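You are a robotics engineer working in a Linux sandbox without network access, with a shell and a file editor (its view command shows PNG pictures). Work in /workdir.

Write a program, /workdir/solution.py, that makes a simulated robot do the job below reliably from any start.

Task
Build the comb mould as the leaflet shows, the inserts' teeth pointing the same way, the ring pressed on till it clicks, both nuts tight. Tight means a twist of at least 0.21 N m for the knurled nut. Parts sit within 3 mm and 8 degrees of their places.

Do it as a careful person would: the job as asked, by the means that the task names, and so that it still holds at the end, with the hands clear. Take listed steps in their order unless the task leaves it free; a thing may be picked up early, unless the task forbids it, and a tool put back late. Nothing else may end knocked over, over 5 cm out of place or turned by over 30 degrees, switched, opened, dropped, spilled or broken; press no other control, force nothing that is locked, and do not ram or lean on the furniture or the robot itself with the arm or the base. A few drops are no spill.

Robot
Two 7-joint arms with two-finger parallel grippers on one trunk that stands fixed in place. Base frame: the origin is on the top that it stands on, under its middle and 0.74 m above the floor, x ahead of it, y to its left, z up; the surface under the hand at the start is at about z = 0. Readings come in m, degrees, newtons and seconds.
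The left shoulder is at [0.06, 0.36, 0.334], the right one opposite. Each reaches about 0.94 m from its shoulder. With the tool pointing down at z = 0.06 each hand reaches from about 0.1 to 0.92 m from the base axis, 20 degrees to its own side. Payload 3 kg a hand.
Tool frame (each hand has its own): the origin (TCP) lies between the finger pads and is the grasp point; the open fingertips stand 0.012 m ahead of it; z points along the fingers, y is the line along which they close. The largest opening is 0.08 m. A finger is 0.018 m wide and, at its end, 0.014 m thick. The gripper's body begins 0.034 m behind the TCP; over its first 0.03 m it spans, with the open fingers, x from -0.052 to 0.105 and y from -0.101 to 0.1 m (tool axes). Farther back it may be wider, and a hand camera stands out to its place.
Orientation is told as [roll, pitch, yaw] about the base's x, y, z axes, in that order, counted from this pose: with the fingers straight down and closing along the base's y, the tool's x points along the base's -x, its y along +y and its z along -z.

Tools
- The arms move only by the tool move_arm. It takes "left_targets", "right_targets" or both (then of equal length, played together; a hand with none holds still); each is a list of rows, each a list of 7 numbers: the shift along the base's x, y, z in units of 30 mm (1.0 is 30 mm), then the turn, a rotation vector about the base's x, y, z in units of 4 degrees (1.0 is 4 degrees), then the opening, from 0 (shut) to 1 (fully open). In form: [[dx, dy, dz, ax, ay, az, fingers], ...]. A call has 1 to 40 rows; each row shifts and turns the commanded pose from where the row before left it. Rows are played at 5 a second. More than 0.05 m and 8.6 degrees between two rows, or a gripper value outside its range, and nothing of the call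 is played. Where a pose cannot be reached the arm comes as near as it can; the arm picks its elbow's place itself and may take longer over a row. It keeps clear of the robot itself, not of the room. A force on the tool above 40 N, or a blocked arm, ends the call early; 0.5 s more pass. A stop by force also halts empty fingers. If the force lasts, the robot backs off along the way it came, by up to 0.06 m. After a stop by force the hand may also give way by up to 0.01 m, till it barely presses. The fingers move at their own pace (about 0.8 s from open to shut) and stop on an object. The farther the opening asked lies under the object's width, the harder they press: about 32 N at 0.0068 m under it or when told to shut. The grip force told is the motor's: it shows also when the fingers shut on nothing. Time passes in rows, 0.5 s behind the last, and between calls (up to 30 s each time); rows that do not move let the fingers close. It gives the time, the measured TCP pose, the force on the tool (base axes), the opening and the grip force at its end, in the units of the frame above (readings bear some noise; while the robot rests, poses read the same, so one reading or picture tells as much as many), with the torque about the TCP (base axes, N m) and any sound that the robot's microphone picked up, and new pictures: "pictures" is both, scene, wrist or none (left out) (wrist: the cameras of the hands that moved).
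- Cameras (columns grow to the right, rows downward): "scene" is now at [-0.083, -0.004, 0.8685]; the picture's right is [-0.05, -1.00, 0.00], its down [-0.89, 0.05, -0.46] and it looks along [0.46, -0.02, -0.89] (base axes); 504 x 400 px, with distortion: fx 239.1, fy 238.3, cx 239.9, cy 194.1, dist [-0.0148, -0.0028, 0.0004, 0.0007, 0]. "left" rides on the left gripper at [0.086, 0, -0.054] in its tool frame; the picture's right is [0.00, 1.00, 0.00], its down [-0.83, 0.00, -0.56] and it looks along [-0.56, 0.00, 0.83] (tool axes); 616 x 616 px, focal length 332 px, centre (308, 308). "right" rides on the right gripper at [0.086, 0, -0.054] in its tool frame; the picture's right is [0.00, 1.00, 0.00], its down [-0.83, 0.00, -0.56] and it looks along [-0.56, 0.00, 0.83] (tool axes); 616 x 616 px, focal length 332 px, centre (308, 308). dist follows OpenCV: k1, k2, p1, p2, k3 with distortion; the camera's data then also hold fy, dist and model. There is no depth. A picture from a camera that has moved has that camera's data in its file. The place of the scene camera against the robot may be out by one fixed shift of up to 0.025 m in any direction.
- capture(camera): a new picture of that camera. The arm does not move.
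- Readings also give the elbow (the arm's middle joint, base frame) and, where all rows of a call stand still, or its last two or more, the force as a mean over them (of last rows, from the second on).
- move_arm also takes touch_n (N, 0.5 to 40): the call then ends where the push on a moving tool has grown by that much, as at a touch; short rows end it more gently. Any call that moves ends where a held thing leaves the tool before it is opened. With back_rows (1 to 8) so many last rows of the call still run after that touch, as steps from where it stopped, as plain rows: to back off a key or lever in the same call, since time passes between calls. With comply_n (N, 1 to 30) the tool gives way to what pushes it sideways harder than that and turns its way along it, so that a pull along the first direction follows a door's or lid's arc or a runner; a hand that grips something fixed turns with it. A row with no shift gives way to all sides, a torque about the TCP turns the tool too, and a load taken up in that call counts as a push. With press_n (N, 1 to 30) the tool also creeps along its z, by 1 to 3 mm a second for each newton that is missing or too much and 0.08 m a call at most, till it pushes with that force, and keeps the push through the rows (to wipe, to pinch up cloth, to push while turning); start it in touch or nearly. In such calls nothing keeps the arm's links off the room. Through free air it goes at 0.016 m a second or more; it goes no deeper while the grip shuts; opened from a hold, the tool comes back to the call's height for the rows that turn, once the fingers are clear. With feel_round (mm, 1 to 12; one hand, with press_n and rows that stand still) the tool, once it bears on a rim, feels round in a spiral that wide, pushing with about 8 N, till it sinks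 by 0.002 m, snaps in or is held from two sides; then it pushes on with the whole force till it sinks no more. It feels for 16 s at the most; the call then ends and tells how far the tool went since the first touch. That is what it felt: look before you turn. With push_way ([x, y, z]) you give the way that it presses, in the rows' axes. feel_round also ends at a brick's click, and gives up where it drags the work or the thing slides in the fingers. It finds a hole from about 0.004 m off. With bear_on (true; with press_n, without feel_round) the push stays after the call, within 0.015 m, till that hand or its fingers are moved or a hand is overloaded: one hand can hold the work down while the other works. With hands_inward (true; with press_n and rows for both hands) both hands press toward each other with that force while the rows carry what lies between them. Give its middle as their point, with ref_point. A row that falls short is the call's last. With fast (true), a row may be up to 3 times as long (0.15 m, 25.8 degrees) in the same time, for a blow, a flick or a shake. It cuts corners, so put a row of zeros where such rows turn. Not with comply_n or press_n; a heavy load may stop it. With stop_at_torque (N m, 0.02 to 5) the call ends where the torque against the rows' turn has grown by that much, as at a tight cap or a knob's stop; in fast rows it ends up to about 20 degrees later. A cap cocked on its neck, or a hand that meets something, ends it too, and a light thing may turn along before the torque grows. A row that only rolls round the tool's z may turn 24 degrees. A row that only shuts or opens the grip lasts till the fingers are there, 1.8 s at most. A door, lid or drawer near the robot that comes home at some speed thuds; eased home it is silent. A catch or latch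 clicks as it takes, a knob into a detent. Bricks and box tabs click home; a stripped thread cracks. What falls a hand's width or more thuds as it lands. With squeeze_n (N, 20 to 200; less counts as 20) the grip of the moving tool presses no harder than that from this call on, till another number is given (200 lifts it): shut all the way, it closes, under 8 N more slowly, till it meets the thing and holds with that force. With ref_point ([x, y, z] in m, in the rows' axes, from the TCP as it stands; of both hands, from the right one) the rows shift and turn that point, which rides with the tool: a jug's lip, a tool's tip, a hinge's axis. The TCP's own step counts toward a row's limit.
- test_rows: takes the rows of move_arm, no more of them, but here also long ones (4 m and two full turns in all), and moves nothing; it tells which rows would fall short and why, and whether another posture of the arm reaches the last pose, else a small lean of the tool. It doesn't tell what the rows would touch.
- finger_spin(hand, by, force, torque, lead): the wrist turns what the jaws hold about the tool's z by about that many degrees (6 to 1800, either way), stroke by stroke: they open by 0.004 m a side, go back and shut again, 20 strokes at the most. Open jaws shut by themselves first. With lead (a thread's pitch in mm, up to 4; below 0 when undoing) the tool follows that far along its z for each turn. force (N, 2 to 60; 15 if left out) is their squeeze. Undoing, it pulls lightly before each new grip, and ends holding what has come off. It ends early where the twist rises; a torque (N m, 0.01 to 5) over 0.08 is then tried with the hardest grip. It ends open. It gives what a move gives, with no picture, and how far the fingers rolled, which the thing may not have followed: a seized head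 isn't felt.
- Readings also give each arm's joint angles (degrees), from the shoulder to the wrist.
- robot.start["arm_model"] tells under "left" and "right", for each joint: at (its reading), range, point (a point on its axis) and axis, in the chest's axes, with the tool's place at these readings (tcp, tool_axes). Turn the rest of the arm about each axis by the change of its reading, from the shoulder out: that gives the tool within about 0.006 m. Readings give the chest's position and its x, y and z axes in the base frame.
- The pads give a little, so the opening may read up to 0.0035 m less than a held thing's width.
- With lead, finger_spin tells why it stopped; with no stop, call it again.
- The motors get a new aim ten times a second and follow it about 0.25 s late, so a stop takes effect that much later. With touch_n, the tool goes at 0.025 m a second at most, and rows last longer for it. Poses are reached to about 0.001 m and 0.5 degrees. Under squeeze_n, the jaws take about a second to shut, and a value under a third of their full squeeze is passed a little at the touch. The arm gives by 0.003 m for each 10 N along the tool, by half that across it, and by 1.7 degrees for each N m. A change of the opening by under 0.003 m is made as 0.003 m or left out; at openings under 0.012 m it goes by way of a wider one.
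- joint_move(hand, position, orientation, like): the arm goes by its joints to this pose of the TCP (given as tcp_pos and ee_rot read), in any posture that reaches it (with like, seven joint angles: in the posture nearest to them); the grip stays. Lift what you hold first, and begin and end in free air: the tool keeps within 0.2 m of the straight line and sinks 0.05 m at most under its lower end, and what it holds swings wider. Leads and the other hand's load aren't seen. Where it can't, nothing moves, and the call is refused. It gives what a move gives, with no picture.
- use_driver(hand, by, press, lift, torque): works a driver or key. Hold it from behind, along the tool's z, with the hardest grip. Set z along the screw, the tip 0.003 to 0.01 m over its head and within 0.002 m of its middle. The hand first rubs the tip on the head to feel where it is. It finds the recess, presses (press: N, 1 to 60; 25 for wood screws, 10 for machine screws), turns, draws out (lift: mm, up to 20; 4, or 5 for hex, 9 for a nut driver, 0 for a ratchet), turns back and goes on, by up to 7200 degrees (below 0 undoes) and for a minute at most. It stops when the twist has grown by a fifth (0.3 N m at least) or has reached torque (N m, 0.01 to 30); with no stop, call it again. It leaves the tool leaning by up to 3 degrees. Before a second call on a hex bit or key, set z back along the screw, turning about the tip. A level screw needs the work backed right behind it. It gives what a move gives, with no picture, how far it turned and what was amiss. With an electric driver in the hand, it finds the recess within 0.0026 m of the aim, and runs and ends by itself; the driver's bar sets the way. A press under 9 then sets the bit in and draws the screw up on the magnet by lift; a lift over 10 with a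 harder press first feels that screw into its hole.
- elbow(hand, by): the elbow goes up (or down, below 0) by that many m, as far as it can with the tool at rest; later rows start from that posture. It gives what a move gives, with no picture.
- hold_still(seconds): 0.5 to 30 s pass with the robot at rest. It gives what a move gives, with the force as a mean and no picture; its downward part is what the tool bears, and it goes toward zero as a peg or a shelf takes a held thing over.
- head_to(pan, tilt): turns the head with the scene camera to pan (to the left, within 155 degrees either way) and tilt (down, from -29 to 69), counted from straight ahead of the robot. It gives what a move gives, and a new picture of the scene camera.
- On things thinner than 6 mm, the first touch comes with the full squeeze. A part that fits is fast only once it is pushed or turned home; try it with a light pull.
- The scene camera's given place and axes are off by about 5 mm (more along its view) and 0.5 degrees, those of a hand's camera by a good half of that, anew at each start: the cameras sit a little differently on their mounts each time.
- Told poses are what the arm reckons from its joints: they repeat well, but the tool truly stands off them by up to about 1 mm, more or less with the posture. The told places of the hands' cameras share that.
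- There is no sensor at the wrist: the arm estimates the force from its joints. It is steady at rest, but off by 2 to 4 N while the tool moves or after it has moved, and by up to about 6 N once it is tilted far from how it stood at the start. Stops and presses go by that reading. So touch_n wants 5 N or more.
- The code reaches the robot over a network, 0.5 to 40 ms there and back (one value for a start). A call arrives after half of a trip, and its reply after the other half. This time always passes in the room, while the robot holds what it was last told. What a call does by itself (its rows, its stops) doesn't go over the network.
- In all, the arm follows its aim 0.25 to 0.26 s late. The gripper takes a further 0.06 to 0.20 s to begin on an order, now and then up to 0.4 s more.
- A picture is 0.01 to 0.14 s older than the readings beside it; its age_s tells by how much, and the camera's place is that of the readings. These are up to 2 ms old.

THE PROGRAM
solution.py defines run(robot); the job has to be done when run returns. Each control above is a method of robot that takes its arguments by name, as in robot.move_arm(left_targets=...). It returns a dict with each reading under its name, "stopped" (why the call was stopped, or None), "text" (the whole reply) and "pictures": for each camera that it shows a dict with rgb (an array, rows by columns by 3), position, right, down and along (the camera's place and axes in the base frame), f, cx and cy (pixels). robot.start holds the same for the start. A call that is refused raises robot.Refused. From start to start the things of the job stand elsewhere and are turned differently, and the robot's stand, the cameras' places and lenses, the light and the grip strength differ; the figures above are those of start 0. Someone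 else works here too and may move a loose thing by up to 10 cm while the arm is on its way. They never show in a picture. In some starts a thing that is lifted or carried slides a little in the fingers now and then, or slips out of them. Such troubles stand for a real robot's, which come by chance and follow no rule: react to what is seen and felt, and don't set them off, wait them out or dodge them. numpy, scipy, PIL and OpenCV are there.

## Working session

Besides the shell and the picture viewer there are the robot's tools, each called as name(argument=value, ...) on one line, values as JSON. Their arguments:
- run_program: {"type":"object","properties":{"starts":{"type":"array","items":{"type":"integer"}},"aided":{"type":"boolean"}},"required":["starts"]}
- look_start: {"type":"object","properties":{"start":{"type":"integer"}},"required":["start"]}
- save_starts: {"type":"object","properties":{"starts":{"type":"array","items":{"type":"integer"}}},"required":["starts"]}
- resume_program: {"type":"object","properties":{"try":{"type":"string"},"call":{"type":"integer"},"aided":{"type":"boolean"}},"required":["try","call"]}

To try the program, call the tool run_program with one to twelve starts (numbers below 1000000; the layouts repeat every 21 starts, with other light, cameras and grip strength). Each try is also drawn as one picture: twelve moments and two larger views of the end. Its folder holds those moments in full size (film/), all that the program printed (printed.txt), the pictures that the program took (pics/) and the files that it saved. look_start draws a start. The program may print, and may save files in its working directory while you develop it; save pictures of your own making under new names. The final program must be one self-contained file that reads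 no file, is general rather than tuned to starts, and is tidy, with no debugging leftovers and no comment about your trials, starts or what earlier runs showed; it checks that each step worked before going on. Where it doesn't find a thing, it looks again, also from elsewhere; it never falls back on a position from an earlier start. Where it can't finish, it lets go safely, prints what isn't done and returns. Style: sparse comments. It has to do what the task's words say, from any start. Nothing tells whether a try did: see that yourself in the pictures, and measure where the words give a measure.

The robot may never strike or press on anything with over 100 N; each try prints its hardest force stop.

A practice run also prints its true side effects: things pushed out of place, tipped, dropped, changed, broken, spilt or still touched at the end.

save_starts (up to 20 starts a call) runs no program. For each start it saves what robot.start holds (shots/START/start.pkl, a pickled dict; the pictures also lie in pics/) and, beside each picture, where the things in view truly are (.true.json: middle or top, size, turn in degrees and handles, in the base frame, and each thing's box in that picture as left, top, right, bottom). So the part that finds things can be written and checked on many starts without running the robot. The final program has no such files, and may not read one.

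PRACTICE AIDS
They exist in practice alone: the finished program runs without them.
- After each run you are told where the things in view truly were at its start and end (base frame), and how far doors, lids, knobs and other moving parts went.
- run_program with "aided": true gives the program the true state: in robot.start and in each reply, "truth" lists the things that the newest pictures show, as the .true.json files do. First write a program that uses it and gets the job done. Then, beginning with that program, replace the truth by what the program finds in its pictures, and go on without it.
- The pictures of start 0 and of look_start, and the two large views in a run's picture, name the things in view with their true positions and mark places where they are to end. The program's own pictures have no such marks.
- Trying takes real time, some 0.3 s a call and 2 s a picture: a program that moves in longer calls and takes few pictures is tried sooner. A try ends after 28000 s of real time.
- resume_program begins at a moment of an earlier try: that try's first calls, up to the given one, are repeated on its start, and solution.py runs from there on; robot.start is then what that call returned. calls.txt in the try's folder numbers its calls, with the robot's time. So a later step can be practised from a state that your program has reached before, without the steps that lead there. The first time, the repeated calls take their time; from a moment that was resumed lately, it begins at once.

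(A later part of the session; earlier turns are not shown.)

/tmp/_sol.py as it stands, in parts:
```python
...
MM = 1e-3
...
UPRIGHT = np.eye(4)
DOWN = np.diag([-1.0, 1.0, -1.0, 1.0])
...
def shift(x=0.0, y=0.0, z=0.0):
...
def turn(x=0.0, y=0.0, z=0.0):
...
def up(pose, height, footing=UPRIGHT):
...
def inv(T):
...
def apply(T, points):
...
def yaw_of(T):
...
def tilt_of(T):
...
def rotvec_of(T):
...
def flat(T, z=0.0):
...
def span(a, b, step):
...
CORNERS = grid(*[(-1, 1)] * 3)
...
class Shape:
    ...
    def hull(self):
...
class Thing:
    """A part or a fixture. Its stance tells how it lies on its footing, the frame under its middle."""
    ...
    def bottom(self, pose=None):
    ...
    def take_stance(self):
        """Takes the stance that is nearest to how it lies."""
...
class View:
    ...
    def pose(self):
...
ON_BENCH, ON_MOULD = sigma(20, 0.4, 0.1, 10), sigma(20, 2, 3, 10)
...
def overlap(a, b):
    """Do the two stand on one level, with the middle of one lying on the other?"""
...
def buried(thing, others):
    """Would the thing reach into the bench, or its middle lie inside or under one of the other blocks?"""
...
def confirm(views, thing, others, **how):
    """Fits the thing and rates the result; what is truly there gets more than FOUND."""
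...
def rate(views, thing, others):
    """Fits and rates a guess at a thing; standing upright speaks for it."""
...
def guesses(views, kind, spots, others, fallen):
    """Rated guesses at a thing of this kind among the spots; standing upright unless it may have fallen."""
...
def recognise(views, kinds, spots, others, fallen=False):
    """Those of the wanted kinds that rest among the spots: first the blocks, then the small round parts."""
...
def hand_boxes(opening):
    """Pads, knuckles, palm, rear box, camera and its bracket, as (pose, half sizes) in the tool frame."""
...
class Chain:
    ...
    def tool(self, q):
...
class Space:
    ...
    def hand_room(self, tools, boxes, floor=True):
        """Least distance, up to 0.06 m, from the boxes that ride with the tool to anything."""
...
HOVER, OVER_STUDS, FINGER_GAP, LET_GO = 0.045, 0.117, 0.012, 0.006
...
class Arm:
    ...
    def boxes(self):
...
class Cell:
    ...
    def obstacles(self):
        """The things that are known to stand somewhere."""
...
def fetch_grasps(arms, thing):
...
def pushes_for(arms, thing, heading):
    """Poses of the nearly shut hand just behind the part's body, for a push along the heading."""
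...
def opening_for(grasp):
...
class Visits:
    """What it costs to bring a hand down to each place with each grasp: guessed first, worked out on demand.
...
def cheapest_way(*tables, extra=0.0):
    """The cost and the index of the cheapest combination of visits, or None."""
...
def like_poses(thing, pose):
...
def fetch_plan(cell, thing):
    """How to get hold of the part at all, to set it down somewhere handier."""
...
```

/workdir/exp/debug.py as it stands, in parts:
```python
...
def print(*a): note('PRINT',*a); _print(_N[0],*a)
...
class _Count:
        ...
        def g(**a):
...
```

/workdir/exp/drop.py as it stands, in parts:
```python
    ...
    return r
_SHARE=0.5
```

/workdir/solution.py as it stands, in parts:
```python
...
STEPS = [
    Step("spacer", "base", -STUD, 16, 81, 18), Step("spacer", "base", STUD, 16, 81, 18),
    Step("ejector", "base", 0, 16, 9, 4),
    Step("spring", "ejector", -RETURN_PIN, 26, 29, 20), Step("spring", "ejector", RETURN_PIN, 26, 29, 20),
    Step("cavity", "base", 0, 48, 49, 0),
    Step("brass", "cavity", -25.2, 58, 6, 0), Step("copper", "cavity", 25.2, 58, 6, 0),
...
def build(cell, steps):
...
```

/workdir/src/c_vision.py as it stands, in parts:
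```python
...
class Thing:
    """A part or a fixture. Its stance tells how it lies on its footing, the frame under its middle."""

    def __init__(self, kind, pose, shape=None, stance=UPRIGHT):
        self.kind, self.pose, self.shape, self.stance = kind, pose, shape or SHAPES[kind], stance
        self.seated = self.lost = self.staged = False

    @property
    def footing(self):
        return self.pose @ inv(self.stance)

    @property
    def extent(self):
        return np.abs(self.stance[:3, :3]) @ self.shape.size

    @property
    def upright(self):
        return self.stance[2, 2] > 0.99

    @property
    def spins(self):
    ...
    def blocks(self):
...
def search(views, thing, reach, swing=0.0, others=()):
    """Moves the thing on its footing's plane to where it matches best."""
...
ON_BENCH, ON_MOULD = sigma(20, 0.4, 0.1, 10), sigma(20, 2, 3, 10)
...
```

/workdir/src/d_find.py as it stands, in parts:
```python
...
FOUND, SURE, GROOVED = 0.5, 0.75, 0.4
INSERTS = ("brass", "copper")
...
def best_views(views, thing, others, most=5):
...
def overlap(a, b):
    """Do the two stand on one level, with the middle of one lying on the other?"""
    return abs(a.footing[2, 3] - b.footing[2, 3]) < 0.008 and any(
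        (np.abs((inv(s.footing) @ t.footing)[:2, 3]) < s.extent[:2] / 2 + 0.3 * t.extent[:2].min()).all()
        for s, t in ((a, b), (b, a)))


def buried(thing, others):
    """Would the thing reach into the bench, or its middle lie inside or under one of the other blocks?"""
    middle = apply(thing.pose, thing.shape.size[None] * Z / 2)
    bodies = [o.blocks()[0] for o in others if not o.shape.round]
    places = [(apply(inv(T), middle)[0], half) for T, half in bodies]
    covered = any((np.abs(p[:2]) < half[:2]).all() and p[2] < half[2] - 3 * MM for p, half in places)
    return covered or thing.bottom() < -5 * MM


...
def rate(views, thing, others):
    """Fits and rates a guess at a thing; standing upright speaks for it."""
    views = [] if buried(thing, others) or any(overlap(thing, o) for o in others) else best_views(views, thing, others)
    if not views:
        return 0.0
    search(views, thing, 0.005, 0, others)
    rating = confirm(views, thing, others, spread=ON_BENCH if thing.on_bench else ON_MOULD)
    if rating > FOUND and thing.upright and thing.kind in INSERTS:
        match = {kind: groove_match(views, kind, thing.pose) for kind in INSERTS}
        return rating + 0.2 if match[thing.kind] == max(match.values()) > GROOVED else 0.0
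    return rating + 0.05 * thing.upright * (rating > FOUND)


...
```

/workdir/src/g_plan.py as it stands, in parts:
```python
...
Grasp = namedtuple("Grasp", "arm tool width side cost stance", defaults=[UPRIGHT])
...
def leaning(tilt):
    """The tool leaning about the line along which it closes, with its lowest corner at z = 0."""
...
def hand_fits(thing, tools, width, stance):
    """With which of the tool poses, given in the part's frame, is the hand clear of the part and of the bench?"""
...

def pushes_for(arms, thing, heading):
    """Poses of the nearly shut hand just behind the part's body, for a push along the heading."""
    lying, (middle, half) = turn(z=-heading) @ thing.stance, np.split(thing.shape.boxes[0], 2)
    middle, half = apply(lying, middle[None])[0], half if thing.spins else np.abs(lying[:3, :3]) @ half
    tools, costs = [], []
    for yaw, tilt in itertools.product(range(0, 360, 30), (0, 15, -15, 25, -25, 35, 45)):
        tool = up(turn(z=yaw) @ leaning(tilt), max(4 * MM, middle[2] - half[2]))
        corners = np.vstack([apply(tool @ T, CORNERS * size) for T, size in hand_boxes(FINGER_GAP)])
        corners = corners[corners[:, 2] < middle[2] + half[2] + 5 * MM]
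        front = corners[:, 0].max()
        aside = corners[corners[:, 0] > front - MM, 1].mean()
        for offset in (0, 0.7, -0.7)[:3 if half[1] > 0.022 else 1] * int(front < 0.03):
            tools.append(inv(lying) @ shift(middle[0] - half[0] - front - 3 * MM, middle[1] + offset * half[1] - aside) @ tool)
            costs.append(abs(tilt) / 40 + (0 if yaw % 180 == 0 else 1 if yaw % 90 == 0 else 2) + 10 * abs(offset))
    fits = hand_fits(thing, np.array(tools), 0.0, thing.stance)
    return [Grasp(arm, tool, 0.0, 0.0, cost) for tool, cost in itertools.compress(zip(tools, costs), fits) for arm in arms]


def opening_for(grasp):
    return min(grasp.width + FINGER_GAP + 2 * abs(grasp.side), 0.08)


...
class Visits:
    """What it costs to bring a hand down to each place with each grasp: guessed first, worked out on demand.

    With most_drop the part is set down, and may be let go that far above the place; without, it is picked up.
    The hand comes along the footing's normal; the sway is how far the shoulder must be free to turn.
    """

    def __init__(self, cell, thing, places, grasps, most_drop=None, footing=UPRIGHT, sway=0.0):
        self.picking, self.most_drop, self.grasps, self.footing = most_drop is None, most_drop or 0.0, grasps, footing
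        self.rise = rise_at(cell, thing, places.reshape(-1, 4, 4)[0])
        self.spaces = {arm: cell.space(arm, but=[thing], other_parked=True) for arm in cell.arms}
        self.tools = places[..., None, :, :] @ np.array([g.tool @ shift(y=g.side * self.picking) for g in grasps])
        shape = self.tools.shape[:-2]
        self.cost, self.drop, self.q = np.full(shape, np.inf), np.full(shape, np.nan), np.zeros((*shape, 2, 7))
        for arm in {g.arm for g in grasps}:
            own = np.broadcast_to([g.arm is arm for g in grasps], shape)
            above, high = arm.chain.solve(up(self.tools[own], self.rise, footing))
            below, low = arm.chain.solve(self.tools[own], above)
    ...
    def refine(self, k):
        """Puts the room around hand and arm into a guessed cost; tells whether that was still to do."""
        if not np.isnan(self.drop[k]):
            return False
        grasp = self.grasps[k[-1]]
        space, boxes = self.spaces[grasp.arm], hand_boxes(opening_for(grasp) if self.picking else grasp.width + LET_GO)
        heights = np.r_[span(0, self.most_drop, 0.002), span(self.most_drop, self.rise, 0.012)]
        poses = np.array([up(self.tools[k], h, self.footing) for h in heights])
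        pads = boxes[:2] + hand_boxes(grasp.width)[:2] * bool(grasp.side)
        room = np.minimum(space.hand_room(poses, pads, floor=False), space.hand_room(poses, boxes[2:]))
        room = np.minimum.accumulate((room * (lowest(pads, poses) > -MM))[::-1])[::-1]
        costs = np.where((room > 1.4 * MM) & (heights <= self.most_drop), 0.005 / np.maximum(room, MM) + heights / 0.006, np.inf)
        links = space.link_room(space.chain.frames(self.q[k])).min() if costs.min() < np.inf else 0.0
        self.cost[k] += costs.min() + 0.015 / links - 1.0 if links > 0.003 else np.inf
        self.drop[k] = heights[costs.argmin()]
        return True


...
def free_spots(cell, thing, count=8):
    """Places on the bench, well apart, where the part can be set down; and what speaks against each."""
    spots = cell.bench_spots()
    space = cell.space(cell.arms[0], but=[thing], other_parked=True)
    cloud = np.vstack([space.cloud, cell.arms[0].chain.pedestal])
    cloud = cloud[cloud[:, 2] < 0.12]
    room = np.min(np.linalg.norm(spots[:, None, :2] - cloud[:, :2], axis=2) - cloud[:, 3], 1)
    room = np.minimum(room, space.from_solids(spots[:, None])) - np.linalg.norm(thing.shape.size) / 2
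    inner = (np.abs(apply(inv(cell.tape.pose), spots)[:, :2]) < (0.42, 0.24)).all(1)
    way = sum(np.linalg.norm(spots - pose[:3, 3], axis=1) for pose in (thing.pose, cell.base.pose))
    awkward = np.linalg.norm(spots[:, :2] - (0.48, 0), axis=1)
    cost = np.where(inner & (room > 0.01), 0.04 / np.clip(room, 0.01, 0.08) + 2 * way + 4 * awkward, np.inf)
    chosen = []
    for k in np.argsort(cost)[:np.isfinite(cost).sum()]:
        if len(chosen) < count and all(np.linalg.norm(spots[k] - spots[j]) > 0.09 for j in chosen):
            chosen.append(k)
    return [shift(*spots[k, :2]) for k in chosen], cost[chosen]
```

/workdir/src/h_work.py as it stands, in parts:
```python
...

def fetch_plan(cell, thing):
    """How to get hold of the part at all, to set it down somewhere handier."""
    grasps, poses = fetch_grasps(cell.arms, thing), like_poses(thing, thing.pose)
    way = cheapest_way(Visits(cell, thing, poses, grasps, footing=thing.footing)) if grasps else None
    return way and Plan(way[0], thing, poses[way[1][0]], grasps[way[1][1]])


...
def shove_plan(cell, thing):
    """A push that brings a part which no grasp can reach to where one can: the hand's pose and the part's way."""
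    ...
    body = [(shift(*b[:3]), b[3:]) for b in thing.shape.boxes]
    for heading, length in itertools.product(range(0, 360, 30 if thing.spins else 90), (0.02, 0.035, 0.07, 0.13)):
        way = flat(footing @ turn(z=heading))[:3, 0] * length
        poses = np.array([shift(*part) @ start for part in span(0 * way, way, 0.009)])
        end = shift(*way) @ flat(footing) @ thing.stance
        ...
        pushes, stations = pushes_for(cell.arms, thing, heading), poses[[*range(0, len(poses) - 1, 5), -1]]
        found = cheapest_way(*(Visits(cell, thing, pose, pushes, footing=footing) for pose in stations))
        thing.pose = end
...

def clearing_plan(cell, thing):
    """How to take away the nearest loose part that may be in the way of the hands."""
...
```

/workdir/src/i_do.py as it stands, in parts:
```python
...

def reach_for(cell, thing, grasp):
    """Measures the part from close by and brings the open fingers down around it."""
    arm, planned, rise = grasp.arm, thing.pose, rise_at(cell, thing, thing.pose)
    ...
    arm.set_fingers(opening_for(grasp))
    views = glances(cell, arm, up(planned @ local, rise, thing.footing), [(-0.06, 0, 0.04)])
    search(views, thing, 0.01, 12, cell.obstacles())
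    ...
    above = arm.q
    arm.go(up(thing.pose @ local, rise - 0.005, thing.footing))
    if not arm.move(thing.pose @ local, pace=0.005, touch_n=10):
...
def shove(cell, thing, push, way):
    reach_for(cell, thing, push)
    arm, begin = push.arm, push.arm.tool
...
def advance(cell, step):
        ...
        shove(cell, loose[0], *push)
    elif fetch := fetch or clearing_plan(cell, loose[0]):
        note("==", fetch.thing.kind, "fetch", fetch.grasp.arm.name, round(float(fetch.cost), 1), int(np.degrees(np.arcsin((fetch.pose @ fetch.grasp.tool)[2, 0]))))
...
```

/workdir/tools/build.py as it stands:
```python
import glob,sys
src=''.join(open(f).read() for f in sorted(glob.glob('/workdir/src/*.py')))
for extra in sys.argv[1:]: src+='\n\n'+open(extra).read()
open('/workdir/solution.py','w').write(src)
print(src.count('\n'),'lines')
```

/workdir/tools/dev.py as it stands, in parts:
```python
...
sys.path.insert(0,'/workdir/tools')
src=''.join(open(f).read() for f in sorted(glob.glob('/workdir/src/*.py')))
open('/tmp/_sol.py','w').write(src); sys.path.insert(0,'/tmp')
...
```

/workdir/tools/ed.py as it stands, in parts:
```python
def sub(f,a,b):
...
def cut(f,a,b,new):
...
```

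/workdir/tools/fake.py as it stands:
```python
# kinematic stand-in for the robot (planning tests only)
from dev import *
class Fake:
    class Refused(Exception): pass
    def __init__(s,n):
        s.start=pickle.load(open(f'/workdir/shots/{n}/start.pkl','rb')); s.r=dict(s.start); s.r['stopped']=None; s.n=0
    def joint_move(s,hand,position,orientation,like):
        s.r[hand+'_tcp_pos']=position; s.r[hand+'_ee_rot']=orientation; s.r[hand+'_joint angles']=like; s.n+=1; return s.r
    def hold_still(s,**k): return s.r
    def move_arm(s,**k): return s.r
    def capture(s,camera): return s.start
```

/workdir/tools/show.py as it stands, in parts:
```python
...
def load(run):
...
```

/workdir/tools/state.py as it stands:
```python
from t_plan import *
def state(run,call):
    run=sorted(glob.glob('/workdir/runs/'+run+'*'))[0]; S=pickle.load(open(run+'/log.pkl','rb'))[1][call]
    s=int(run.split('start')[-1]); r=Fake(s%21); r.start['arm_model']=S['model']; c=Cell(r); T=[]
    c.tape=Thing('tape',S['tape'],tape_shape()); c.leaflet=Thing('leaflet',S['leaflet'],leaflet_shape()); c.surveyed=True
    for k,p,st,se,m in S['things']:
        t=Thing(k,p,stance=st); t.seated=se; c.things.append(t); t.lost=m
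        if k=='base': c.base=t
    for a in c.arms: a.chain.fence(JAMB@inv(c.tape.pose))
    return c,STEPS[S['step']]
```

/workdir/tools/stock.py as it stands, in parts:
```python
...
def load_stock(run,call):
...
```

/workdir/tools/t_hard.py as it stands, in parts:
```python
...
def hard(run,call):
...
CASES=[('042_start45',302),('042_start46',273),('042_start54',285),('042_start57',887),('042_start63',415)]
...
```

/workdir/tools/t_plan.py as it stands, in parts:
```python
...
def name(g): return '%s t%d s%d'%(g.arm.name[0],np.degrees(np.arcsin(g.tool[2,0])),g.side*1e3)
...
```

```bash
cd /workdir/tools && cat > t_tmp.py <<'EOF'
from t_hard import *
for run,call in CASES:
    c,step,th=hard(run,call); print(run,th.kind)
    c.things=[t for t in c.things if t.seated or t is th or t.kind=='stand']
    start,footing=th.pose,th.footing
    space=c.space(c.arms[0],but=[th],other_parked=True); body=[(shift(*b[:3]),b[3:]) for b in th.shape.boxes]
    for heading in range(0,360,30 if th.spins else 90):
        out=[]
        for length in (0.02,0.035,0.07,0.13):
            way=flat(footing@turn(z=heading))[:3,0]*length
            poses=np.array([shift(*part)@start for part in span(0*way,way,0.009)]); end=shift(*way)@flat(footing)@th.stance
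            room=space.hand_room(np.array([*poses,end]),body,floor=False)
            if room[-1]<0.003 or room.min()<min(room[0]-0.004,0.003): out.append('-'); continue
            pushes=pushes_for(c.arms,th,heading)
            f0=cheapest_way(Visits(c,th,poses[0],pushes,footing=footing))
            found=f0 and cheapest_way(*(Visits(c,th,p,pushes,footing=footing) for p in poses[[*range(0,len(poses)-1,5),-1]]))
            th.pose=end; f=found and fetch_plan(c,th); th.pose=start
            out.append('OK' if f else 'nofetch' if found else 'nopath' if f0 else 'nostart')
            if not f0: break
        if set(out)!={'-'}: print('  ',round(yaw_of(inv(c.base.pose)@footing@turn(z=heading))),out,flush=True)
EOF
time python t_tmp.py
```

```text
042_start45 spring
   35 ['-', '-', 'nostart']
   65 ['-', '-', 'nostart']
   95 ['-', '-', 'nostart']
   125 ['-', '-', 'nostart']
042_start46 spring
   97 ['-', '-', 'nopath', 'nopath']
   127 ['-', 'nostart']
   158 ['nostart']
   -172 ['-', 'nostart']
   -143 ['-', 'nostart']
   -113 ['-', '-', 'nostart']
   -83 ['-', '-', 'nopath', 'nopath']
042_start54 ejector
   0 ['-', '-', '-', 'OK']
   -90 ['nofetch', 'nofetch', 'OK', 'OK']
042_start57 sprue
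   156 ['-', '-', '-', 'nostart']
   -114 ['nostart']
   -24 ['nostart']
042_start63 cavity
   175 ['nostart']
   -5 ['nostart']
   85 ['nostart']
real	0m15.235s
user	0m15.261s
sys	0m0.122s
```

```bash
cd /workdir/tools && cat > t_tmp.py <<'EOF'
from t_hard import *
for run,call in CASES[:2]:
    c,step,th=hard(run,call); print(run,th.kind,th.pose[:3,3]*1e3,np.degrees(rotvec_of(inv(c.base.pose)@th.pose)))
    G=[g for g in fetch_grasps(c.arms,th) if g.arm is c.arms[1]]; V=Visits(c,th,like_poses(th,th.pose),G,footing=th.footing); R=[]
    sp=V.spaces[c.arms[1]]
    for k in np.argwhere(np.isfinite(V.cost)):
        k=tuple(k); g=G[k[-1]]; boxes=hand_boxes(opening_for(g)); P=np.array([up(V.tools[k],h,th.footing) for h in span(0,V.rise,.012)])
        r=[sp.hand_room(P,b,floor=False).min()*1e3 for b in (boxes[:2],hand_boxes(g.width)[:2],boxes[2:4],boxes[4:])]
        R.append((min(r),name(g),round(yaw_of(inv(c.base.pose)@V.tools[k]@DOWN)),np.array(r),(g.tool[:3,3]*1e3)))
    for r in sorted(R,key=lambda r:-r[0])[:6]: print('  ',*r[1:])
EOF
time python t_tmp.py; grep -E "FOUND|CLEAR|PRINT|==|put down" ../runs/042_start54/notes.txt | tail -12 | cut -c1-100
```

```text
042_start45 spring [486.9  38.6  26.3] [2.8 0.  4.9]
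   r t0 s-9 35 [-0.1 -1.4  1.3  0.9] [ 0.  0. 23.]
   r t0 s9 65 [ 2.5 -1.2 -1.5  3. ] [ 6.  0. 23.]
   r t0 s-9 20 [ 3.  -1.7  5.2  6.3] [ 6.  0. 23.]
   r t14 s9 65 [-0.  -2.5  1.6  6.1] [ 6.   0.  24.9]
   r t0 s9 -145 [-0.1 -1.4  1.3 -2.5] [ 0.  0. 23.]
   r t45 s9 66 [-0.4 -3.1  6.   6.1] [ 6.   0.  25.8]
042_start46 spring [ 633.9 -126.3   16.1] [ 3.4  0.9 37.5]
   r t14 s0 -173 [1.1 1.9 2.9 8.3] [ 6.   0.  24.9]
   r t14 s-9 -173 [1.1 2.8 2.9 8.3] [ 6.   0.  24.9]
   r t14 s9 -173 [5.5 1.1 8.4 8.3] [ 6.   0.  24.9]
   r t14 s9 172 [0.6 2.6 3.2 6.8] [ 6.   0.  24.9]
   r t14 s0 172 [0.6 1.5 3.2 6.8] [ 6.   0.  24.9]
   r t25 s-9 -174 [ 0.4  1.9  5.1 15.3] [ 6.   0.  25.7]
299 490s put down -0.0325 [415.1  12.4   0. ]
301 493s CLEAR nut
301 493s == nut fetch left 0.6 0
317 520s put down -0.0697 [495.   91.1   0. ]
319 523s CLEAR sprue
319 523s == sprue fetch left 0.6 0
333 548s put down -0.297 [495.1  12.5   0. ]
335 550s CLEAR spring
335 550s == spring fetch left 0.5 0
349 574s put down -0.122 [534.9 169.7   0. ]
351 576s CLEAR None
351 576s PRINT no hand
real	0m16.104s
user	0m16.155s
sys	0m0.082s
```

```bash
cd /workdir/tools && cat > t_stocks.py <<'EOF'
from stock import *
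def judge(T,k,p,lost):
    if lost: return 'LOST'
    t=Thing(k,p); m=apply(p,t.shape.size[None]*Z/2)[0]
    C=[(np.linalg.norm(np.array(x['centre'])-m),x) for (kk,_),x in T.items() if kk==k]
    if not C: return 'NOTRUTH'
    e,x=min(C,key=lambda c:c[0]); dt=abs(x['tilt']-tilt_of(p))
    if k in('spacer','spring','bush'): dt=min(dt,abs(180-x['tilt']-tilt_of(p)))
    return 'ok' if e<.006 and dt<12 else 'WRONG %.0fmm tilt %d true %d'%(e*1e3,tilt_of(p),x['tilt'])
if __name__=='__main__':
  redo=sys.argv[1]=='redo'; n=0
  files=sorted(glob.glob('/workdir/runs/04[12]*/stock_*.pkl')) if len(sys.argv)<3 or ':' not in sys.argv[2] else [glob.glob('/workdir/runs/%s*/stock_%04d.pkl'%(a.split(':')[0],int(a.split(':')[1])))[0] for a in sys.argv[2:]]
  for f in files:
    run,call=f.split('/')[-2],int(f[-8:-4]); d,V,O,T=load_stock(run,call)
    k,p,st,lost=d['after'][0]
    if len(sys.argv)>2 and ':' not in sys.argv[2] and k not in sys.argv[2].split(','): continue
    old=judge(T,k,p,lost); new=''
    if redo:
        F=recognise(V,[k],d['spots'],O,fallen=True); new=judge(T,k,F[0].pose,False) if F else 'LOST'
    n+=1
    if old!='ok' or new not in('','ok'): print('%s:%d'%(run,call),k,old,'->',new,[(x['centre'],x['tilt']) for (kk,_),x in T.items() if kk==k][:2] if old=='LOST' else '',flush=True)
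  print(n)
EOF
python t_stocks.py old; grep -n "def note" dev.py fake.py
```

```text
041_start51:157 spacer WRONG 18mm tilt 89 true 0 ->  
041_start51:179 spacer LOST ->  [([0.668, 0.173, 0.048], 0), ([0.669, 0.166, 0.016], 0)]
041_start51:206 spacer LOST ->  [([0.668, 0.173, 0.048], 0), ([0.669, 0.166, 0.016], 0)]
041_start51:284 spacer LOST ->  [([0.668, 0.173, 0.048], 0), ([0.669, 0.166, 0.016], 0)]
041_start60:129 spacer LOST ->  [([0.381, 0.078, 0.048], 0), ([0.372, 0.074, 0.016], 0)]
041_start60:158 spacer LOST ->  [([0.381, 0.078, 0.048], 0), ([0.372, 0.074, 0.016], 0)]
041_start60:230 spacer LOST ->  [([0.381, 0.078, 0.048], 0), ([0.372, 0.074, 0.016], 0)]
041_start62:157 ejector WRONG 38mm tilt 152 true 28 ->  
042_start49:711 top WRONG 1mm tilt 0 true 180 ->  
042_start49:739 top WRONG 1mm tilt 0 true 180 ->  
042_start49:767 top WRONG 0mm tilt 0 true 180 ->  
042_start49:970 top WRONG 0mm tilt 0 true 180 ->  
042_start49:1005 top WRONG 0mm tilt 0 true 180 ->  
042_start50:225 ejector LOST ->  [([0.471, -0.053, 0.014], 122)]
042_start50:261 ejector LOST ->  [([0.471, -0.053, 0.014], 122)]
042_start50:341 ejector WRONG 38mm tilt 58 true 122 ->  
042_start57:516 base LOST ->  [([0.448, 0.185, 0.049], 0)]
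042_start61:122 spacer NOTRUTH ->  
042_start61:878 bush LOST ->  [([0.551, 0.086, 0.008], 90), ([0.495, 0.023, 0.071], 0)]
042_start61:941 bush NOTRUTH ->  
042_start61:1251 nut LOST ->  [([0.529, -0.06, 0.008], 0), ([0.821, -2.174, -0.725], 90)]
042_start61:1286 nut LOST ->  [([0.529, -0.06, 0.008], 0), ([0.824, -2.271, -0.725], 90)]
042_start61:1343 nut LOST ->  [([0.529, -0.06, 0.008], 0), ([0.824, -2.271, -0.725], 90)]
042_start61:1458 nut WRONG 61mm tilt 86 true 0 ->  
137
```

```bash
cd /workdir/tools && grep -E "^(4[89][0-9]|5[0-6][0-9]) " ../runs/042_start57/notes.txt | cut -c1-170 | head -20; cat > t_tmp.py <<'EOF'
from t_stocks import *
for a in ('041_start62:157','042_start50:225','042_start50:341'):
    run,call=a.split(':'); d,V,O,T=load_stock(run,int(call)); t0=time.time()
    R=sorted(guesses(V,'ejector',d['spots'],O,True),key=lambda r:-r[0])
    print(a,len(V),round(time.time()-t0),[(round(float(r),2),judge(T,'ejector',t.pose,False)) for r,t in R[:6]])
EOF
python t_tmp.py
```

```text
482 737s recognise cavity [('+', 0.79, 0, [445, 215, 77]), ('', 0.58, 180, [445, 215, 78]), ('', 0.37, 89, [414, 208, 15])]
482 737s FOUND cavity stance 0 lean 18 [-30.6  -0.3  78.4]
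482 737s SEAT False (30.6 0.3 30.4|8.9 -16.0 1.4)
482 737s == cavity direct left 1.1 0
492 769s base 0.79 (-0.1 -0.0 0.2|0.0 0.0 -0.1)
498 774s see cavity 0.88 [445.5 215.2  78.4]
501 780s held 55.9 56
506 785s base 0.43 (-0.1 -0.1 0.1|0.0 0.0 0.0)
506 785s PRINT Trying again: the base isn't where it was.
514 799s stopped DEVIATES left from [  23.5    2.7   -1.   136.8    0.1   40.6 -157.7] asked [ 25.7  -6.2  -0.  147.9   0.   38.3  85.7] got [ 18.7  -6.2   7.2 147.8   0.
516 800s recognise base [('', 0.2, 0, [579, 178, 0]), ('', 0.12, 0, [339, 293, 0]), ('', 0.12, 0, [434, 114, 0])]
546 836s recognise base [('+', 0.68, 0, [447, 184, 0]), ('', 0.22, 0, [257, 455, 0]), ('', 0.2, 0, [524, 369, 0])]
546 836s FOUND base stance 0 lean 0 [0. 0. 0.]
549 844s put down 5.83 [215.7 -66.4   0. ]
551 846s checkpoint cavity
551 846s == cavity direct left 1.2 0
561 856s base 0.81 (0.2 -0.2 -0.1|0.0 0.0 -0.0)
567 862s see cavity 0.88 [216.7 -67.9   0.2]
041_start62:157 3 11 [(0.77, 'ok'), (0.41, 'WRONG 103mm tilt 90 true 28'), (0.37, 'WRONG 71mm tilt 90 true 28'), (0.27, 'WRONG 10mm tilt 179 true 28'), (0.27, 'WRONG 131mm tilt 89 true 28'), (0.26, 'WRONG 123mm tilt 90 true 28')]
042_start50:225 3 15 [(0.5, 'WRONG 39mm tilt 58 true 122'), (0.5, 'WRONG 39mm tilt 58 true 122'), (0.39, 'WRONG 28mm tilt 179 true 122'), (0.36, 'WRONG 132mm tilt 90 true 122'), (0.34, 'WRONG 135mm tilt 90 true 122'), (0.3, 'WRONG 132mm tilt 89 true 122')]
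042_start50:341 26 49 [(0.51, 'WRONG 38mm tilt 58 true 122'), (0.51, 'WRONG 38mm tilt 58 true 122'), (0.37, 'WRONG 34mm tilt 179 true 122'), (0.3, 'WRONG 297mm tilt 0 true 122'), (0.29, 'WRONG 24mm tilt 90 true 122'), (0.27, 'WRONG 275mm tilt 33 true 122')]
```

```bash
cd /workdir/tools && cat > t_tmp.py <<'EOF'
from t_stocks import *
d,V,O,T=load_stock('042_start50',225)
R=sorted(guesses(V,'ejector',d['spots'],O,True),key=lambda r:-r[0]); t=R[0][1]
body=shift(*t.shape.boxes[0,:3]); g=Thing('ejector',t.pose@body@turn(x=180)@inv(body)); g.take_stance()
print(judge(T,'ejector',g.pose,False),g.bottom(),buried(g,O),[o.kind for o in O if overlap(g,o)],confirm(V,g,O,spread=ON_MOULD))
EOF
python t_tmp.py; cat ed.py
```

```text
ok 0.00023374422059411343 False ['bush'] 0.8284476366275806
def sub(f,a,b):
    s=open(f).read(); assert a in s,(f,a); open(f,'w').write(s.replace(a,b))
def cut(f,a,b,new):
    s=open(f).read(); i=s.index(a); j=s.index(b,i) if b else len(s); open(f,'w').write(s[:i]+new+s[j:])
```

```bash
cd /workdir && grep "recognise top" runs/0[34]*/notes.txt | grep "180," | cut -c6-150
```

```text
030_start57/notes.txt:80 102s recognise top [('+', 0.92, 0, [507, -180, 0]), ('', 0.49, 0, [550, 364, -1]), ('', 0.39, 0, [499, -116, 0])]
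030_start57/notes.txt:532 719s recognise top [('+', 0.97, 0, [337, 177, 0]), ('', 0.93, 180, [337, 177, 0]), ('', 0.38, 0, [333, 240, 0])]
030_start57/notes.txt:583 819s recognise top [('+', 0.97, 0, [618, -7, 0]), ('', 0.93, 180, [618, -7, 0]), ('', 0.39, 0, [557, 11, 0])]
040_start143/notes.txt:593 773s recognise top [('+', 0.99, 0, [510, -104, 0]), ('', 0.95, 180, [510, -104, 0]), ('', 0.41, 0, [479, -49, 0])]
041_start48/notes.txt:998 1678s recognise top [('+', 0.91, 180, [435, 130, 0]), ('', 0.88, 0, [435, 130, 0]), ('', 0.35, 89, [333, 30, 26])]
041_start48/notes.txt:1067 1838s recognise top [('+', 0.91, 180, [441, 216, 0]), ('', 0.89, 0, [441, 216, 0]), ('', 0.36, 89, [459, 339, 0])]
041_start48/notes.txt:1124 1958s recognise top [('+', 0.91, 180, [441, 216, 0]), ('', 0.89, 0, [441, 216, 0]), ('', 0.36, 89, [459, 338, 0])]
041_start48/notes.txt:1181 2074s recognise top [('+', 0.91, 180, [441, 215, 0]), ('', 0.89, 0, [441, 215, 0]), ('', 0.36, 89, [459, 339, 0])]
041_start48/notes.txt:1238 2199s recognise top [('+', 0.91, 180, [441, 215, 0]), ('', 0.89, 0, [441, 215, 0]), ('', 0.34, 89, [456, 336, 0])]
041_start48/notes.txt:1267 2261s recognise top [('+', 0.63, 89, [480, 193, 0]), ('', 0.37, 89, [401, 392, -46]), ('', 0.34, 180, [604, 62, 10])]
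041_start48/notes.txt:1295 2323s recognise top [('+', 0.92, 180, [441, 216, 0]), ('', 0.89, 0, [441, 216, 0]), ('', 0.36, 89, [457, 337, 0])]
041_start53/notes.txt:865 1400s recognise top [('+', 0.82, 180, [524, 171, 14]), ('', 0.79, 0, [524, 171, 14]), ('', 0.46, 0, [526, 171, 0])]
041_start55/notes.txt:745 1121s recognise top [('+', 0.79, 0, [359, 18, 8]), ('', 0.73, 180, [359, 18, 8]), ('', 0.73, 180, [359, 18, 8])]
042_start49/notes.txt:711 1134s recognise top [('+', 0.88, 0, [463, -13, 0]), ('', 0.79, 180, [463, -13, 0]), ('', 0.41, 89, [502, 39, 14])]
042_start49/notes.txt:739 1211s recognise top [('+', 0.9, 0, [455, -30, 0]), ('', 0.81, 180, [455, -30, 0]), ('', 0.4, 0, [512, -58, 0])]
042_start49/notes.txt:767 1283s recognise top [('+', 0.9, 0, [450, -42, 0]), ('', 0.84, 180, [450, -42, 0]), ('', 0.43, 89, [496, 40, 16])]
042_start49/notes.txt:970 1780s recognise top [('+', 0.95, 0, [413, -108, 0]), ('', 0.86, 180, [413, -108, 0]), ('', 0.4, 0, [356, -141, 0])]
042_start49/notes.txt:1005 1835s recognise top [('+', 0.88, 0, [438, -81, 0]), ('', 0.83, 180, [438, -81, 0]), ('', 0.33, 89, [498, 37, 16])]
042_start57/notes.txt:80 104s recognise top [('+', 0.93, 0, [507, -180, 0]), ('', 0.49, 0, [550, 364, -2]), ('', 0.39, 0, [498, -116, 0])]
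```

```bash
cd /workdir && cp -r src /tmp/src_v6 && cd tools && python - <<'EOF'
from ed import *
import os; os.chdir('/workdir/src')
sub('c_vision.py','''    @property
    def upright(self):''','''    @property
    def middle(self):
        return apply(self.pose, self.shape.size[None] * Z / 2)[0]

    @property
    def upright(self):''')
sub('d_find.py','''    """Do the two stand on one level, with the middle of one lying on the other?"""
''','''    """Do the two claim one place: on one level, with the middle of one lying on the other?"""
    if a.leans or b.leans:
        return np.linalg.norm(a.middle - b.middle) < 0.012
''')
sub('d_find.py','''    middle = apply(thing.pose, thing.shape.size[None] * Z / 2)
    bodies = [o.blocks()[0] for o in others if not o.shape.round]
    places = [(apply(inv(T), middle)[0], half) for T, half in bodies]
''','''    bodies = [o.blocks()[0] for o in others if not o.shape.round]
    places = [(apply(inv(T), thing.middle[None])[0], half) for T, half in bodies]
''')
sub('d_find.py','''    return rating + 0.05 * thing.upright * (rating > FOUND)
''','''    # Upside down, the top plate shows all the edges that it shows upright, and its pocket too.
    bonus = 0.05 if thing.upright else 0.15 * (thing.kind == "top" and tilt_of(thing.pose) > 100)
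    return rating + bonus * (rating > FOUND)
''')
cut('g_plan.py','def pushes_for','def opening_for','''def pushes_for(arms, thing, heading):
    """Poses of the nearly shut hand just behind the part's body, for a push along the heading."""
    lying = turn(z=-heading) @ thing.pose
    body = apply(lying, thing.shape.hull()[:48 if thing.shape.round else 8])
    low, high, tools, costs = body.min(0), body.max(0), [], []
    levels = np.unique(np.maximum([low[2], high[2] - 10 * MM], max(low[2] + 2 * MM, 4 * MM)))
    for yaw, tilt, level in itertools.product(range(0, 360, 30), (0, 15, -15, 25, -25, 35, 45), levels):
        tool = up(turn(z=yaw) @ leaning(tilt), level)
        corners = np.vstack([apply(tool @ T, CORNERS * size) for T, size in hand_boxes(FINGER_GAP)])
        corners = corners[corners[:, 2] < high[2] + 5 * MM]
        front = corners[:, 0].max()
        aside = corners[corners[:, 0] > front - MM, 1].mean()
        for share in (0.5, 0.15, 0.85)[:3 if high[1] - low[1] > 0.045 else 1] * int(front < 0.03):
            tools.append(inv(lying) @ shift(low[0] - front - 3 * MM, low[1] + share * (high - low)[1] - aside) @ tool)
            skew = 0 if yaw % 180 == 0 else 1 if yaw % 90 == 0 else 2
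            costs.append(abs(tilt) / 40 + skew + 20 * abs(share - 0.5) + 2 * (level > levels[0]))
    fits = hand_fits(thing, np.array(tools), 0.0, thing.pose)
    return [Grasp(arm, tool, 0.0, 0.0, cost) for tool, cost in itertools.compress(zip(tools, costs), fits) for arm in arms]


''')
sub('g_plan.py','''the sway is how far the shoulder must be free to turn.
    """

    def __init__(self, cell, thing, places, grasps, most_drop=None, footing=UPRIGHT, sway=0.0):
        self.picking, self.most_drop, self.grasps, self.footing = most_drop is None, most_drop or 0.0, grasps, footing
        self.rise = ''','''the sway is how far the shoulder must be free to turn;
    the slack is how much of its usual clearance the hand may do without.
    """

    def __init__(self, cell, thing, places, grasps, most_drop=None, footing=UPRIGHT, sway=0.0, slack=0.0):
        self.picking, self.most_drop, self.grasps, self.footing = most_drop is None, most_drop or 0.0, grasps, footing
        self.slack, self.rise = slack, ''')
sub('g_plan.py','''space.hand_room(poses, boxes[2:]))
''','''space.hand_room(poses, boxes[2:])) + self.slack
''')
sub('g_plan.py','''    cloud = np.vstack([space.cloud, cell.arms[0].chain.pedestal])
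''','''    fallen = [(*t.middle, 0.13) for t in cell.obstacles() if t.leans or not t.upright]
    cloud = np.vstack([space.cloud, cell.arms[0].chain.pedestal, *fallen])
''')
sub('h_work.py','def fetch_plan(cell, thing):','def fetch_plan(cell, thing, slack=0.0):')
sub('h_work.py','poses, grasps, footing=thing.footing)) if grasps','poses, grasps, footing=thing.footing, slack=slack)) if grasps')
sub('h_work.py','''    for heading, length in itertools.product(range(0, 360, 30 if thing.spins else 90), (0.02, 0.035, 0.07, 0.13)):
        way = flat(footing @ turn(z=heading))[:3, 0] * length
''','''    headings = yaw_of(cell.base.pose) + np.arange(0, 360, 30) if thing.shape.round else yaw_of(footing) + np.arange(0, 360, 90)
    for heading, length in itertools.product(headings, (0.02, 0.035, 0.07, 0.13)):
        way = turn(z=heading)[:3, 0] * length
''')
sub('h_work.py','Visits(cell, thing, pose, pushes, footing=footing) for','Visits(cell, thing, pose, pushes) for')
sub('i_do.py','def reach_for(cell, thing, grasp):\n    """Measures the part from close by and brings the open fingers down around it."""','def reach_for(cell, thing, grasp, footing):\n    """Measures the part from close by and brings the open fingers down to it, along the footing\'s normal."""')
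sub('i_do.py','rise, thing.footing), [(-0.06','rise, footing), [(-0.06')
sub('i_do.py','rise - 0.005, thing.footing))','rise - 0.005, footing))')
sub('i_do.py','reach_for(cell, thing, grasp)\n    arm.set','reach_for(cell, thing, grasp, thing.footing)\n    arm.set')
sub('i_do.py','reach_for(cell, thing, push)','reach_for(cell, thing, push, UPRIGHT)')
sub('i_do.py','fetch or clearing_plan(cell, loose[0]):','fetch or clearing_plan(cell, loose[0]) or fetch_plan(cell, loose[0], slack=3.5 * MM):')
EOF
cat > t_tmp.py <<'EOF'
from t_hard import *
for run,call in CASES:
    c,step,th=hard(run,call); t0=time.time()
    c.things=[t for t in c.things if t.seated or t is th or t.kind=='stand']
    p=shove_plan(c,th); f=None if p else fetch_plan(c,th,slack=.0035)
    print(run,th.kind,p and (name(p[0]),(inv(c.base.pose)[:3,:3]@p[1])*1e3,(inv(c.base.pose)@th.pose@p[0].tool)[:3,3]*1e3),f and (f.cost,name(f.grasp)),round(time.time()-t0),flush=True)
EOF
python t_tmp.py & python t_stocks.py redo top,ejector; wait
```

```text
042_start45 spring None (np.float64(4.661027031419036), 'r t0 s-9') 18
041_start48:236 ejector ok -> LOST 
042_start46 spring ('l t-26 s0', array([ -0., -70.,   0.]), array([-93.1,  28.5,  43.1])) None 21
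042_start54 ejector ('l t22 s0', array([  0.3, -70. ,   0. ]), array([36.2, -9.5, 35.7])) None 7
042_start57 sprue ('r t8 s0', array([130.,  -0.,   0.]), array([-45.3, -61.9,  25.2])) None 37
041_start48:1210 top ok -> LOST 
041_start48:1267 top ok -> LOST 
042_start63 cavity ('l t0 s0', array([-69.8,   5.6,   0. ]), array([189.9,  39.8,  16.2])) None 75
041_start53:865 top ok -> LOST 
041_start62:157 ejector WRONG 38mm tilt 152 true 28 -> ok 
042_start49:711 top WRONG 1mm tilt 0 true 180 -> ok 
042_start49:739 top WRONG 1mm tilt 0 true 180 -> ok 
042_start49:767 top WRONG 0mm tilt 0 true 180 -> ok 
042_start49:970 top WRONG 0mm tilt 0 true 180 -> ok 
042_start49:1005 top WRONG 0mm tilt 0 true 180 -> ok 
042_start50:225 ejector LOST -> ok [([0.471, -0.053, 0.014], 122)]
042_start50:261 ejector LOST -> ok [([0.471, -0.053, 0.014], 122)]
042_start50:341 ejector WRONG 38mm tilt 58 true 122 -> ok 
042_start57:252 ejector ok -> LOST 
36
```

```bash
cd /workdir/tools && cat > t_tmp.py <<'EOF'
from t_stocks import *
for a in sys.argv[1:]:
    run,call=a.split(':'); d,V,O,T=load_stock(run,int(call)); k,p,st,_=d['after'][0]
    g=Thing(k,p,stance=st)
    print(a,k,len(V),'true',[(x['centre'],x['tilt']) for (kk,_),x in T.items() if kk==k],'bottom %.1f'%(g.bottom()*1e3),buried(g,O),[o.kind for o in O if overlap(g,o)],'rate %.2f'%rate(V,g,O))
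    R=sorted(guesses(V,k,d['spots'],O,True),key=lambda r:-r[0])
    print('   ',[(round(float(r),2),judge(T,k,t.pose,False)) for r,t in R[:4]],flush=True)
EOF
python t_tmp.py 041_start48:236 041_start48:1210 041_start48:1267 > /tmp/a.txt & python t_tmp.py 041_start53:865 042_start57:252; wait; cat /tmp/a.txt; python stock.py 041_start48:236 041_start48:1210 041_start48:1267 041_start53:865 042_start57:252 >/dev/null
```

```text
041_start53:865 top 4 true [([0.527, 0.171, 0.024], 170)] bottom -0.2 False [] rate 0.97
    [(0.35, 'WRONG 94mm tilt 91 true 170'), (0.34, 'WRONG 99mm tilt 90 true 170'), (0.33, 'WRONG 199mm tilt 90 true 170'), (0.3, 'WRONG 39mm tilt 89 true 170')]
042_start57:252 ejector 4 true [([0.447, 0.191, 0.056], 20)] bottom 15.6 False ['base'] rate 0.00
    [(0.37, 'WRONG 147mm tilt 177 true 20'), (0.34, 'WRONG 13mm tilt 1 true 20'), (0.32, 'WRONG 7mm tilt 0 true 20'), (0.31, 'WRONG 174mm tilt 179 true 20')]
041_start48:236 ejector 3 true [([0.252, -0.054, 0.045], 1)] bottom 19.6 False [] rate 0.90
    [(0.28, 'WRONG 124mm tilt 0 true 1'), (0.28, 'WRONG 128mm tilt 179 true 1'), (0.28, 'WRONG 180mm tilt 179 true 1'), (0.27, 'WRONG 192mm tilt 179 true 1')]
041_start48:1210 top 3 true [([0.482, 0.193, 0.08], 90)] bottom -0.3 False [] rate 0.64
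    [(0.43, 'ok'), (0.36, 'ok'), (0.33, 'WRONG 162mm tilt 89 true 90'), (0.3, 'WRONG 157mm tilt 179 true 90')]
041_start48:1267 top 3 true [([0.482, 0.193, 0.08], 90)] bottom -0.4 False [] rate 0.66
    [(0.46, 'ok'), (0.39, 'ok'), (0.31, 'WRONG 162mm tilt 90 true 90'), (0.28, 'WRONG 156mm tilt 179 true 90')]
```

View /workdir/v/a.jpg

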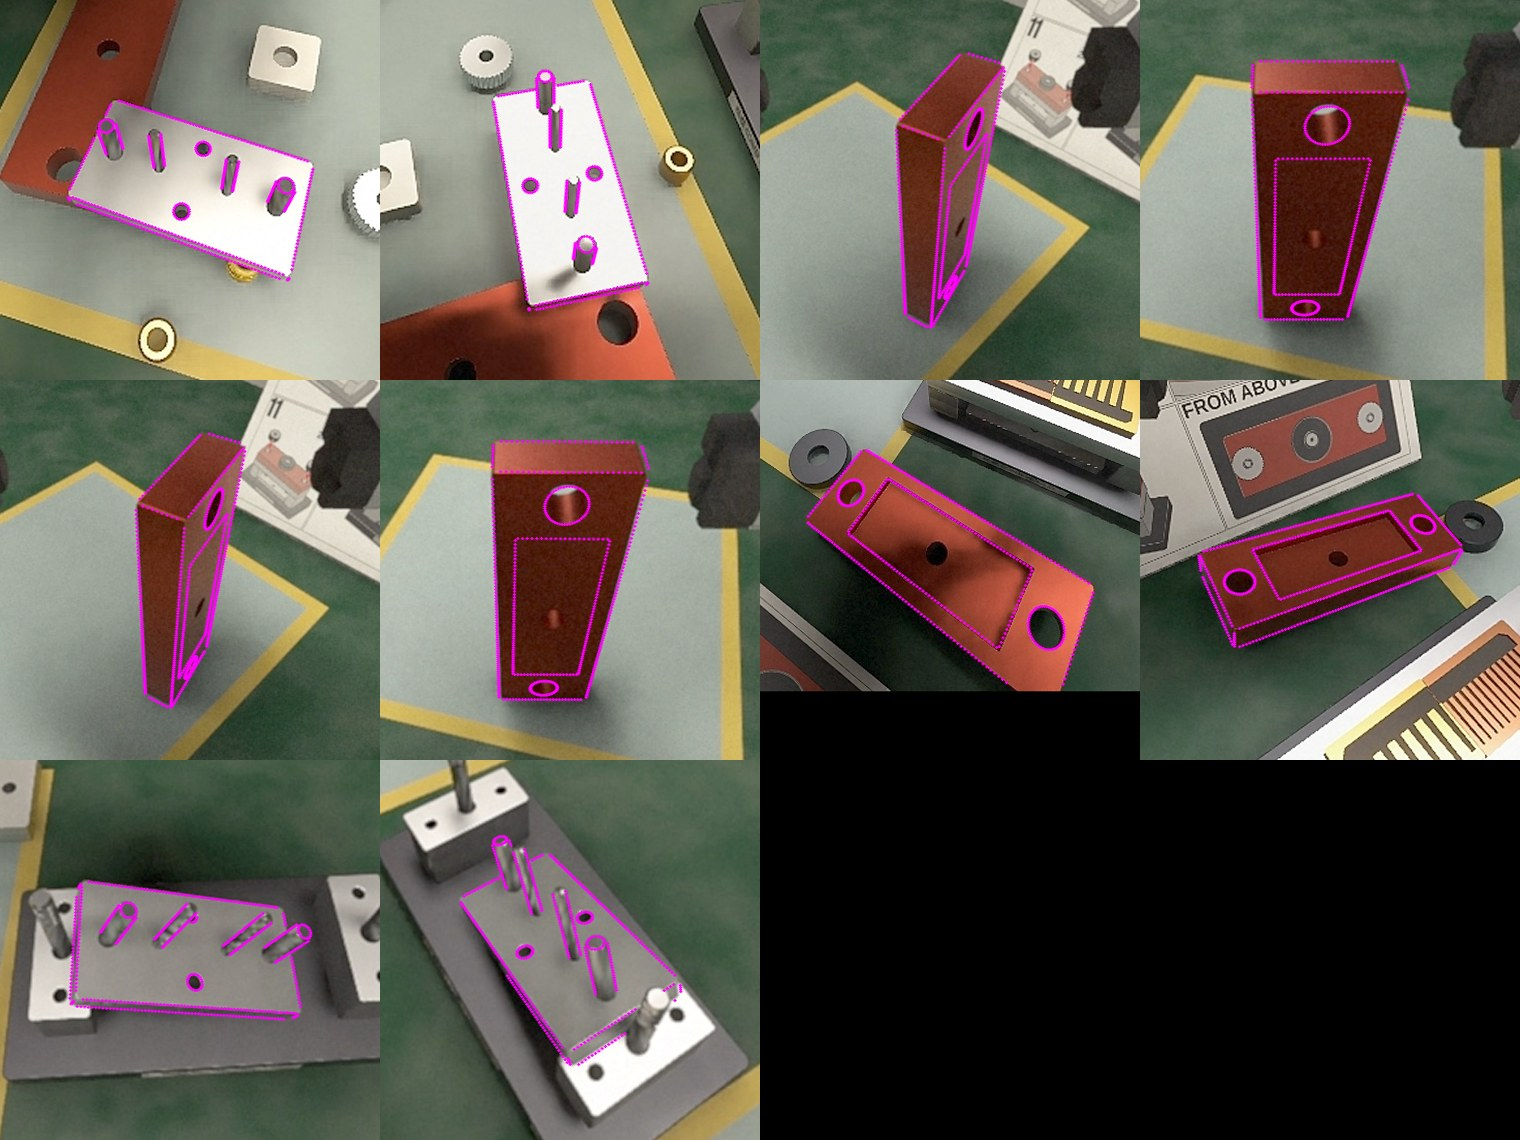

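```bash
cd /workdir/tools && python - <<'EOF'
from ed import *
import os; os.chdir('/workdir/src')
sub('c_vision.py',"return apply(self.pose, self.shape.size[None] * Z / 2)[0]","return apply(self.pose, self.shape.boxes[:1, :3])[0]")
sub('d_find.py','''    views = [] if buried(thing, others) or any(overlap(thing, o) for o in others) else best_views(views, thing, others)
    if not views:
        return 0.0
    search(views, thing, 0.005, 0, others)
    rating = confirm(views, thing, others, spread=ON_BENCH if thing.on_bench else ON_MOULD)
    if rating > FOUND and thing.upright and thing.kind in INSERTS:
''','''    views = [] if buried(thing, others) else best_views(views, thing, others)
    if not views:
        return 0.0
    search(views, thing, 0.005, 0, others)
    rating = confirm(views, thing, others, spread=ON_BENCH if thing.on_bench else ON_MOULD)
    if rating <= FOUND:
        return rating
    if any(overlap(thing, o) for o in others):
        return 0.0
    if thing.upright and thing.kind in INSERTS:
''')
sub('d_find.py','''    bonus = 0.05 if thing.upright else 0.15 * (thing.kind == "top" and tilt_of(thing.pose) > 100)
    return rating + bonus * (rating > FOUND)
''','''    return rating + 0.05 * thing.upright + 0.15 * (thing.kind == "top" and tilt_of(thing.pose) > 100)
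''')
EOF
cat resume.py; (OMP_NUM_THREADS=1 python t_stocks.py redo top,ejector,spacer,cavity > /tmp/s1.txt 2>&1 &) ; (OMP_NUM_THREADS=1 python t_stocks.py redo spring,brass,copper,bush,sprue,ring,nut,base > /tmp/s2.txt 2>&1 &); grep -E "checkpoint|SLIP" ../runs/042_start49/notes.txt | grep -A2 "SLIP test top" | head -3
```

```text
# resume.py RUN CALL [extra.py]: builds solution.py that continues from a checkpoint
import sys,pickle,base64,subprocess,glob
run,call=sorted(glob.glob('/workdir/runs/'+sys.argv[1]+'*'))[0],int(sys.argv[2])
S=pickle.load(open(run+'/log.pkl','rb'))[1][call]
subprocess.run(['python','/workdir/tools/build.py','/workdir/exp/debug.py'])
with open('/workdir/solution.py','a') as f:
    f.write('\n_RESUME=%r\n'%base64.b64encode(pickle.dumps((call,S))).decode())
    for e in sys.argv[3:]: f.write(open(e).read())
print(run.split('/')[-1],call)
699 1111s SLIP test top [ -9.6 -35.3 117. ] 0.134
699 1111s checkpoint top
723 1183s checkpoint top
```

```bash
cd /workdir/tools && cat > multi.py <<'EOF'
# multi.py RUN:CALL ... [extra.py]: one solution.py that resumes from any of these checkpoints (told apart by robot time)
import sys,pickle,base64,subprocess,glob
R={}
for a in sys.argv[1:]:
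    if a.endswith('.py'): continue
    run,call=a.split(':'); run=sorted(glob.glob('/workdir/runs/'+run+'*'))[0]; call=int(call)
    t=[float(l.split()[1]) for l in open(run+'/calls.txt') if l.split()[0]==str(call)][0]
    R[t]=base64.b64encode(pickle.dumps((call,pickle.load(open(run+'/log.pkl','rb'))[1][call]))).decode(); print(run.split('/')[-1],call,t)
subprocess.run(['python','/workdir/tools/build.py','/workdir/exp/debug.py']+[a for a in sys.argv[1:] if a.endswith('.py')])
open('/workdir/solution.py','a').write('''
_ALL=%r
_run2=run
def run(robot):
    global _RESUME
    _RESUME=_ALL[min(_ALL,key=lambda t:abs(t-robot.start['time_s']))]; _run2(robot)
'''%R)
EOF
cat > ../exp/onestep.py <<'EOF'

def _experiment(cell,S): build(cell,STEPS[S['step']:S['step']+1])
EOF
sed -i 's/^_SHARE=0.5/_SHARE=0.5/' ../exp/drop.py; cat ../exp/drop.py | sed -n '/^_stock=/,/^Cell.take_stock=/p' > ../exp/stocks.py; sed -i '1i _STOCK=[0]' ../exp/stocks.py
python multi.py 042_start49:699 042_start45:287 042_start46:263 042_start54:272 042_start57:874 042_start63:397 042_start50:215 /workdir/exp/onestep.py /workdir/exp/stocks.py
```

```text
2190 lines
042_start49 699 1111.0
042_start45 287 431.8
042_start46 263 409.1
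042_start54 272 426.0
042_start57 874 1306.0
042_start63 397 597.2
042_start50 215 324.5
```

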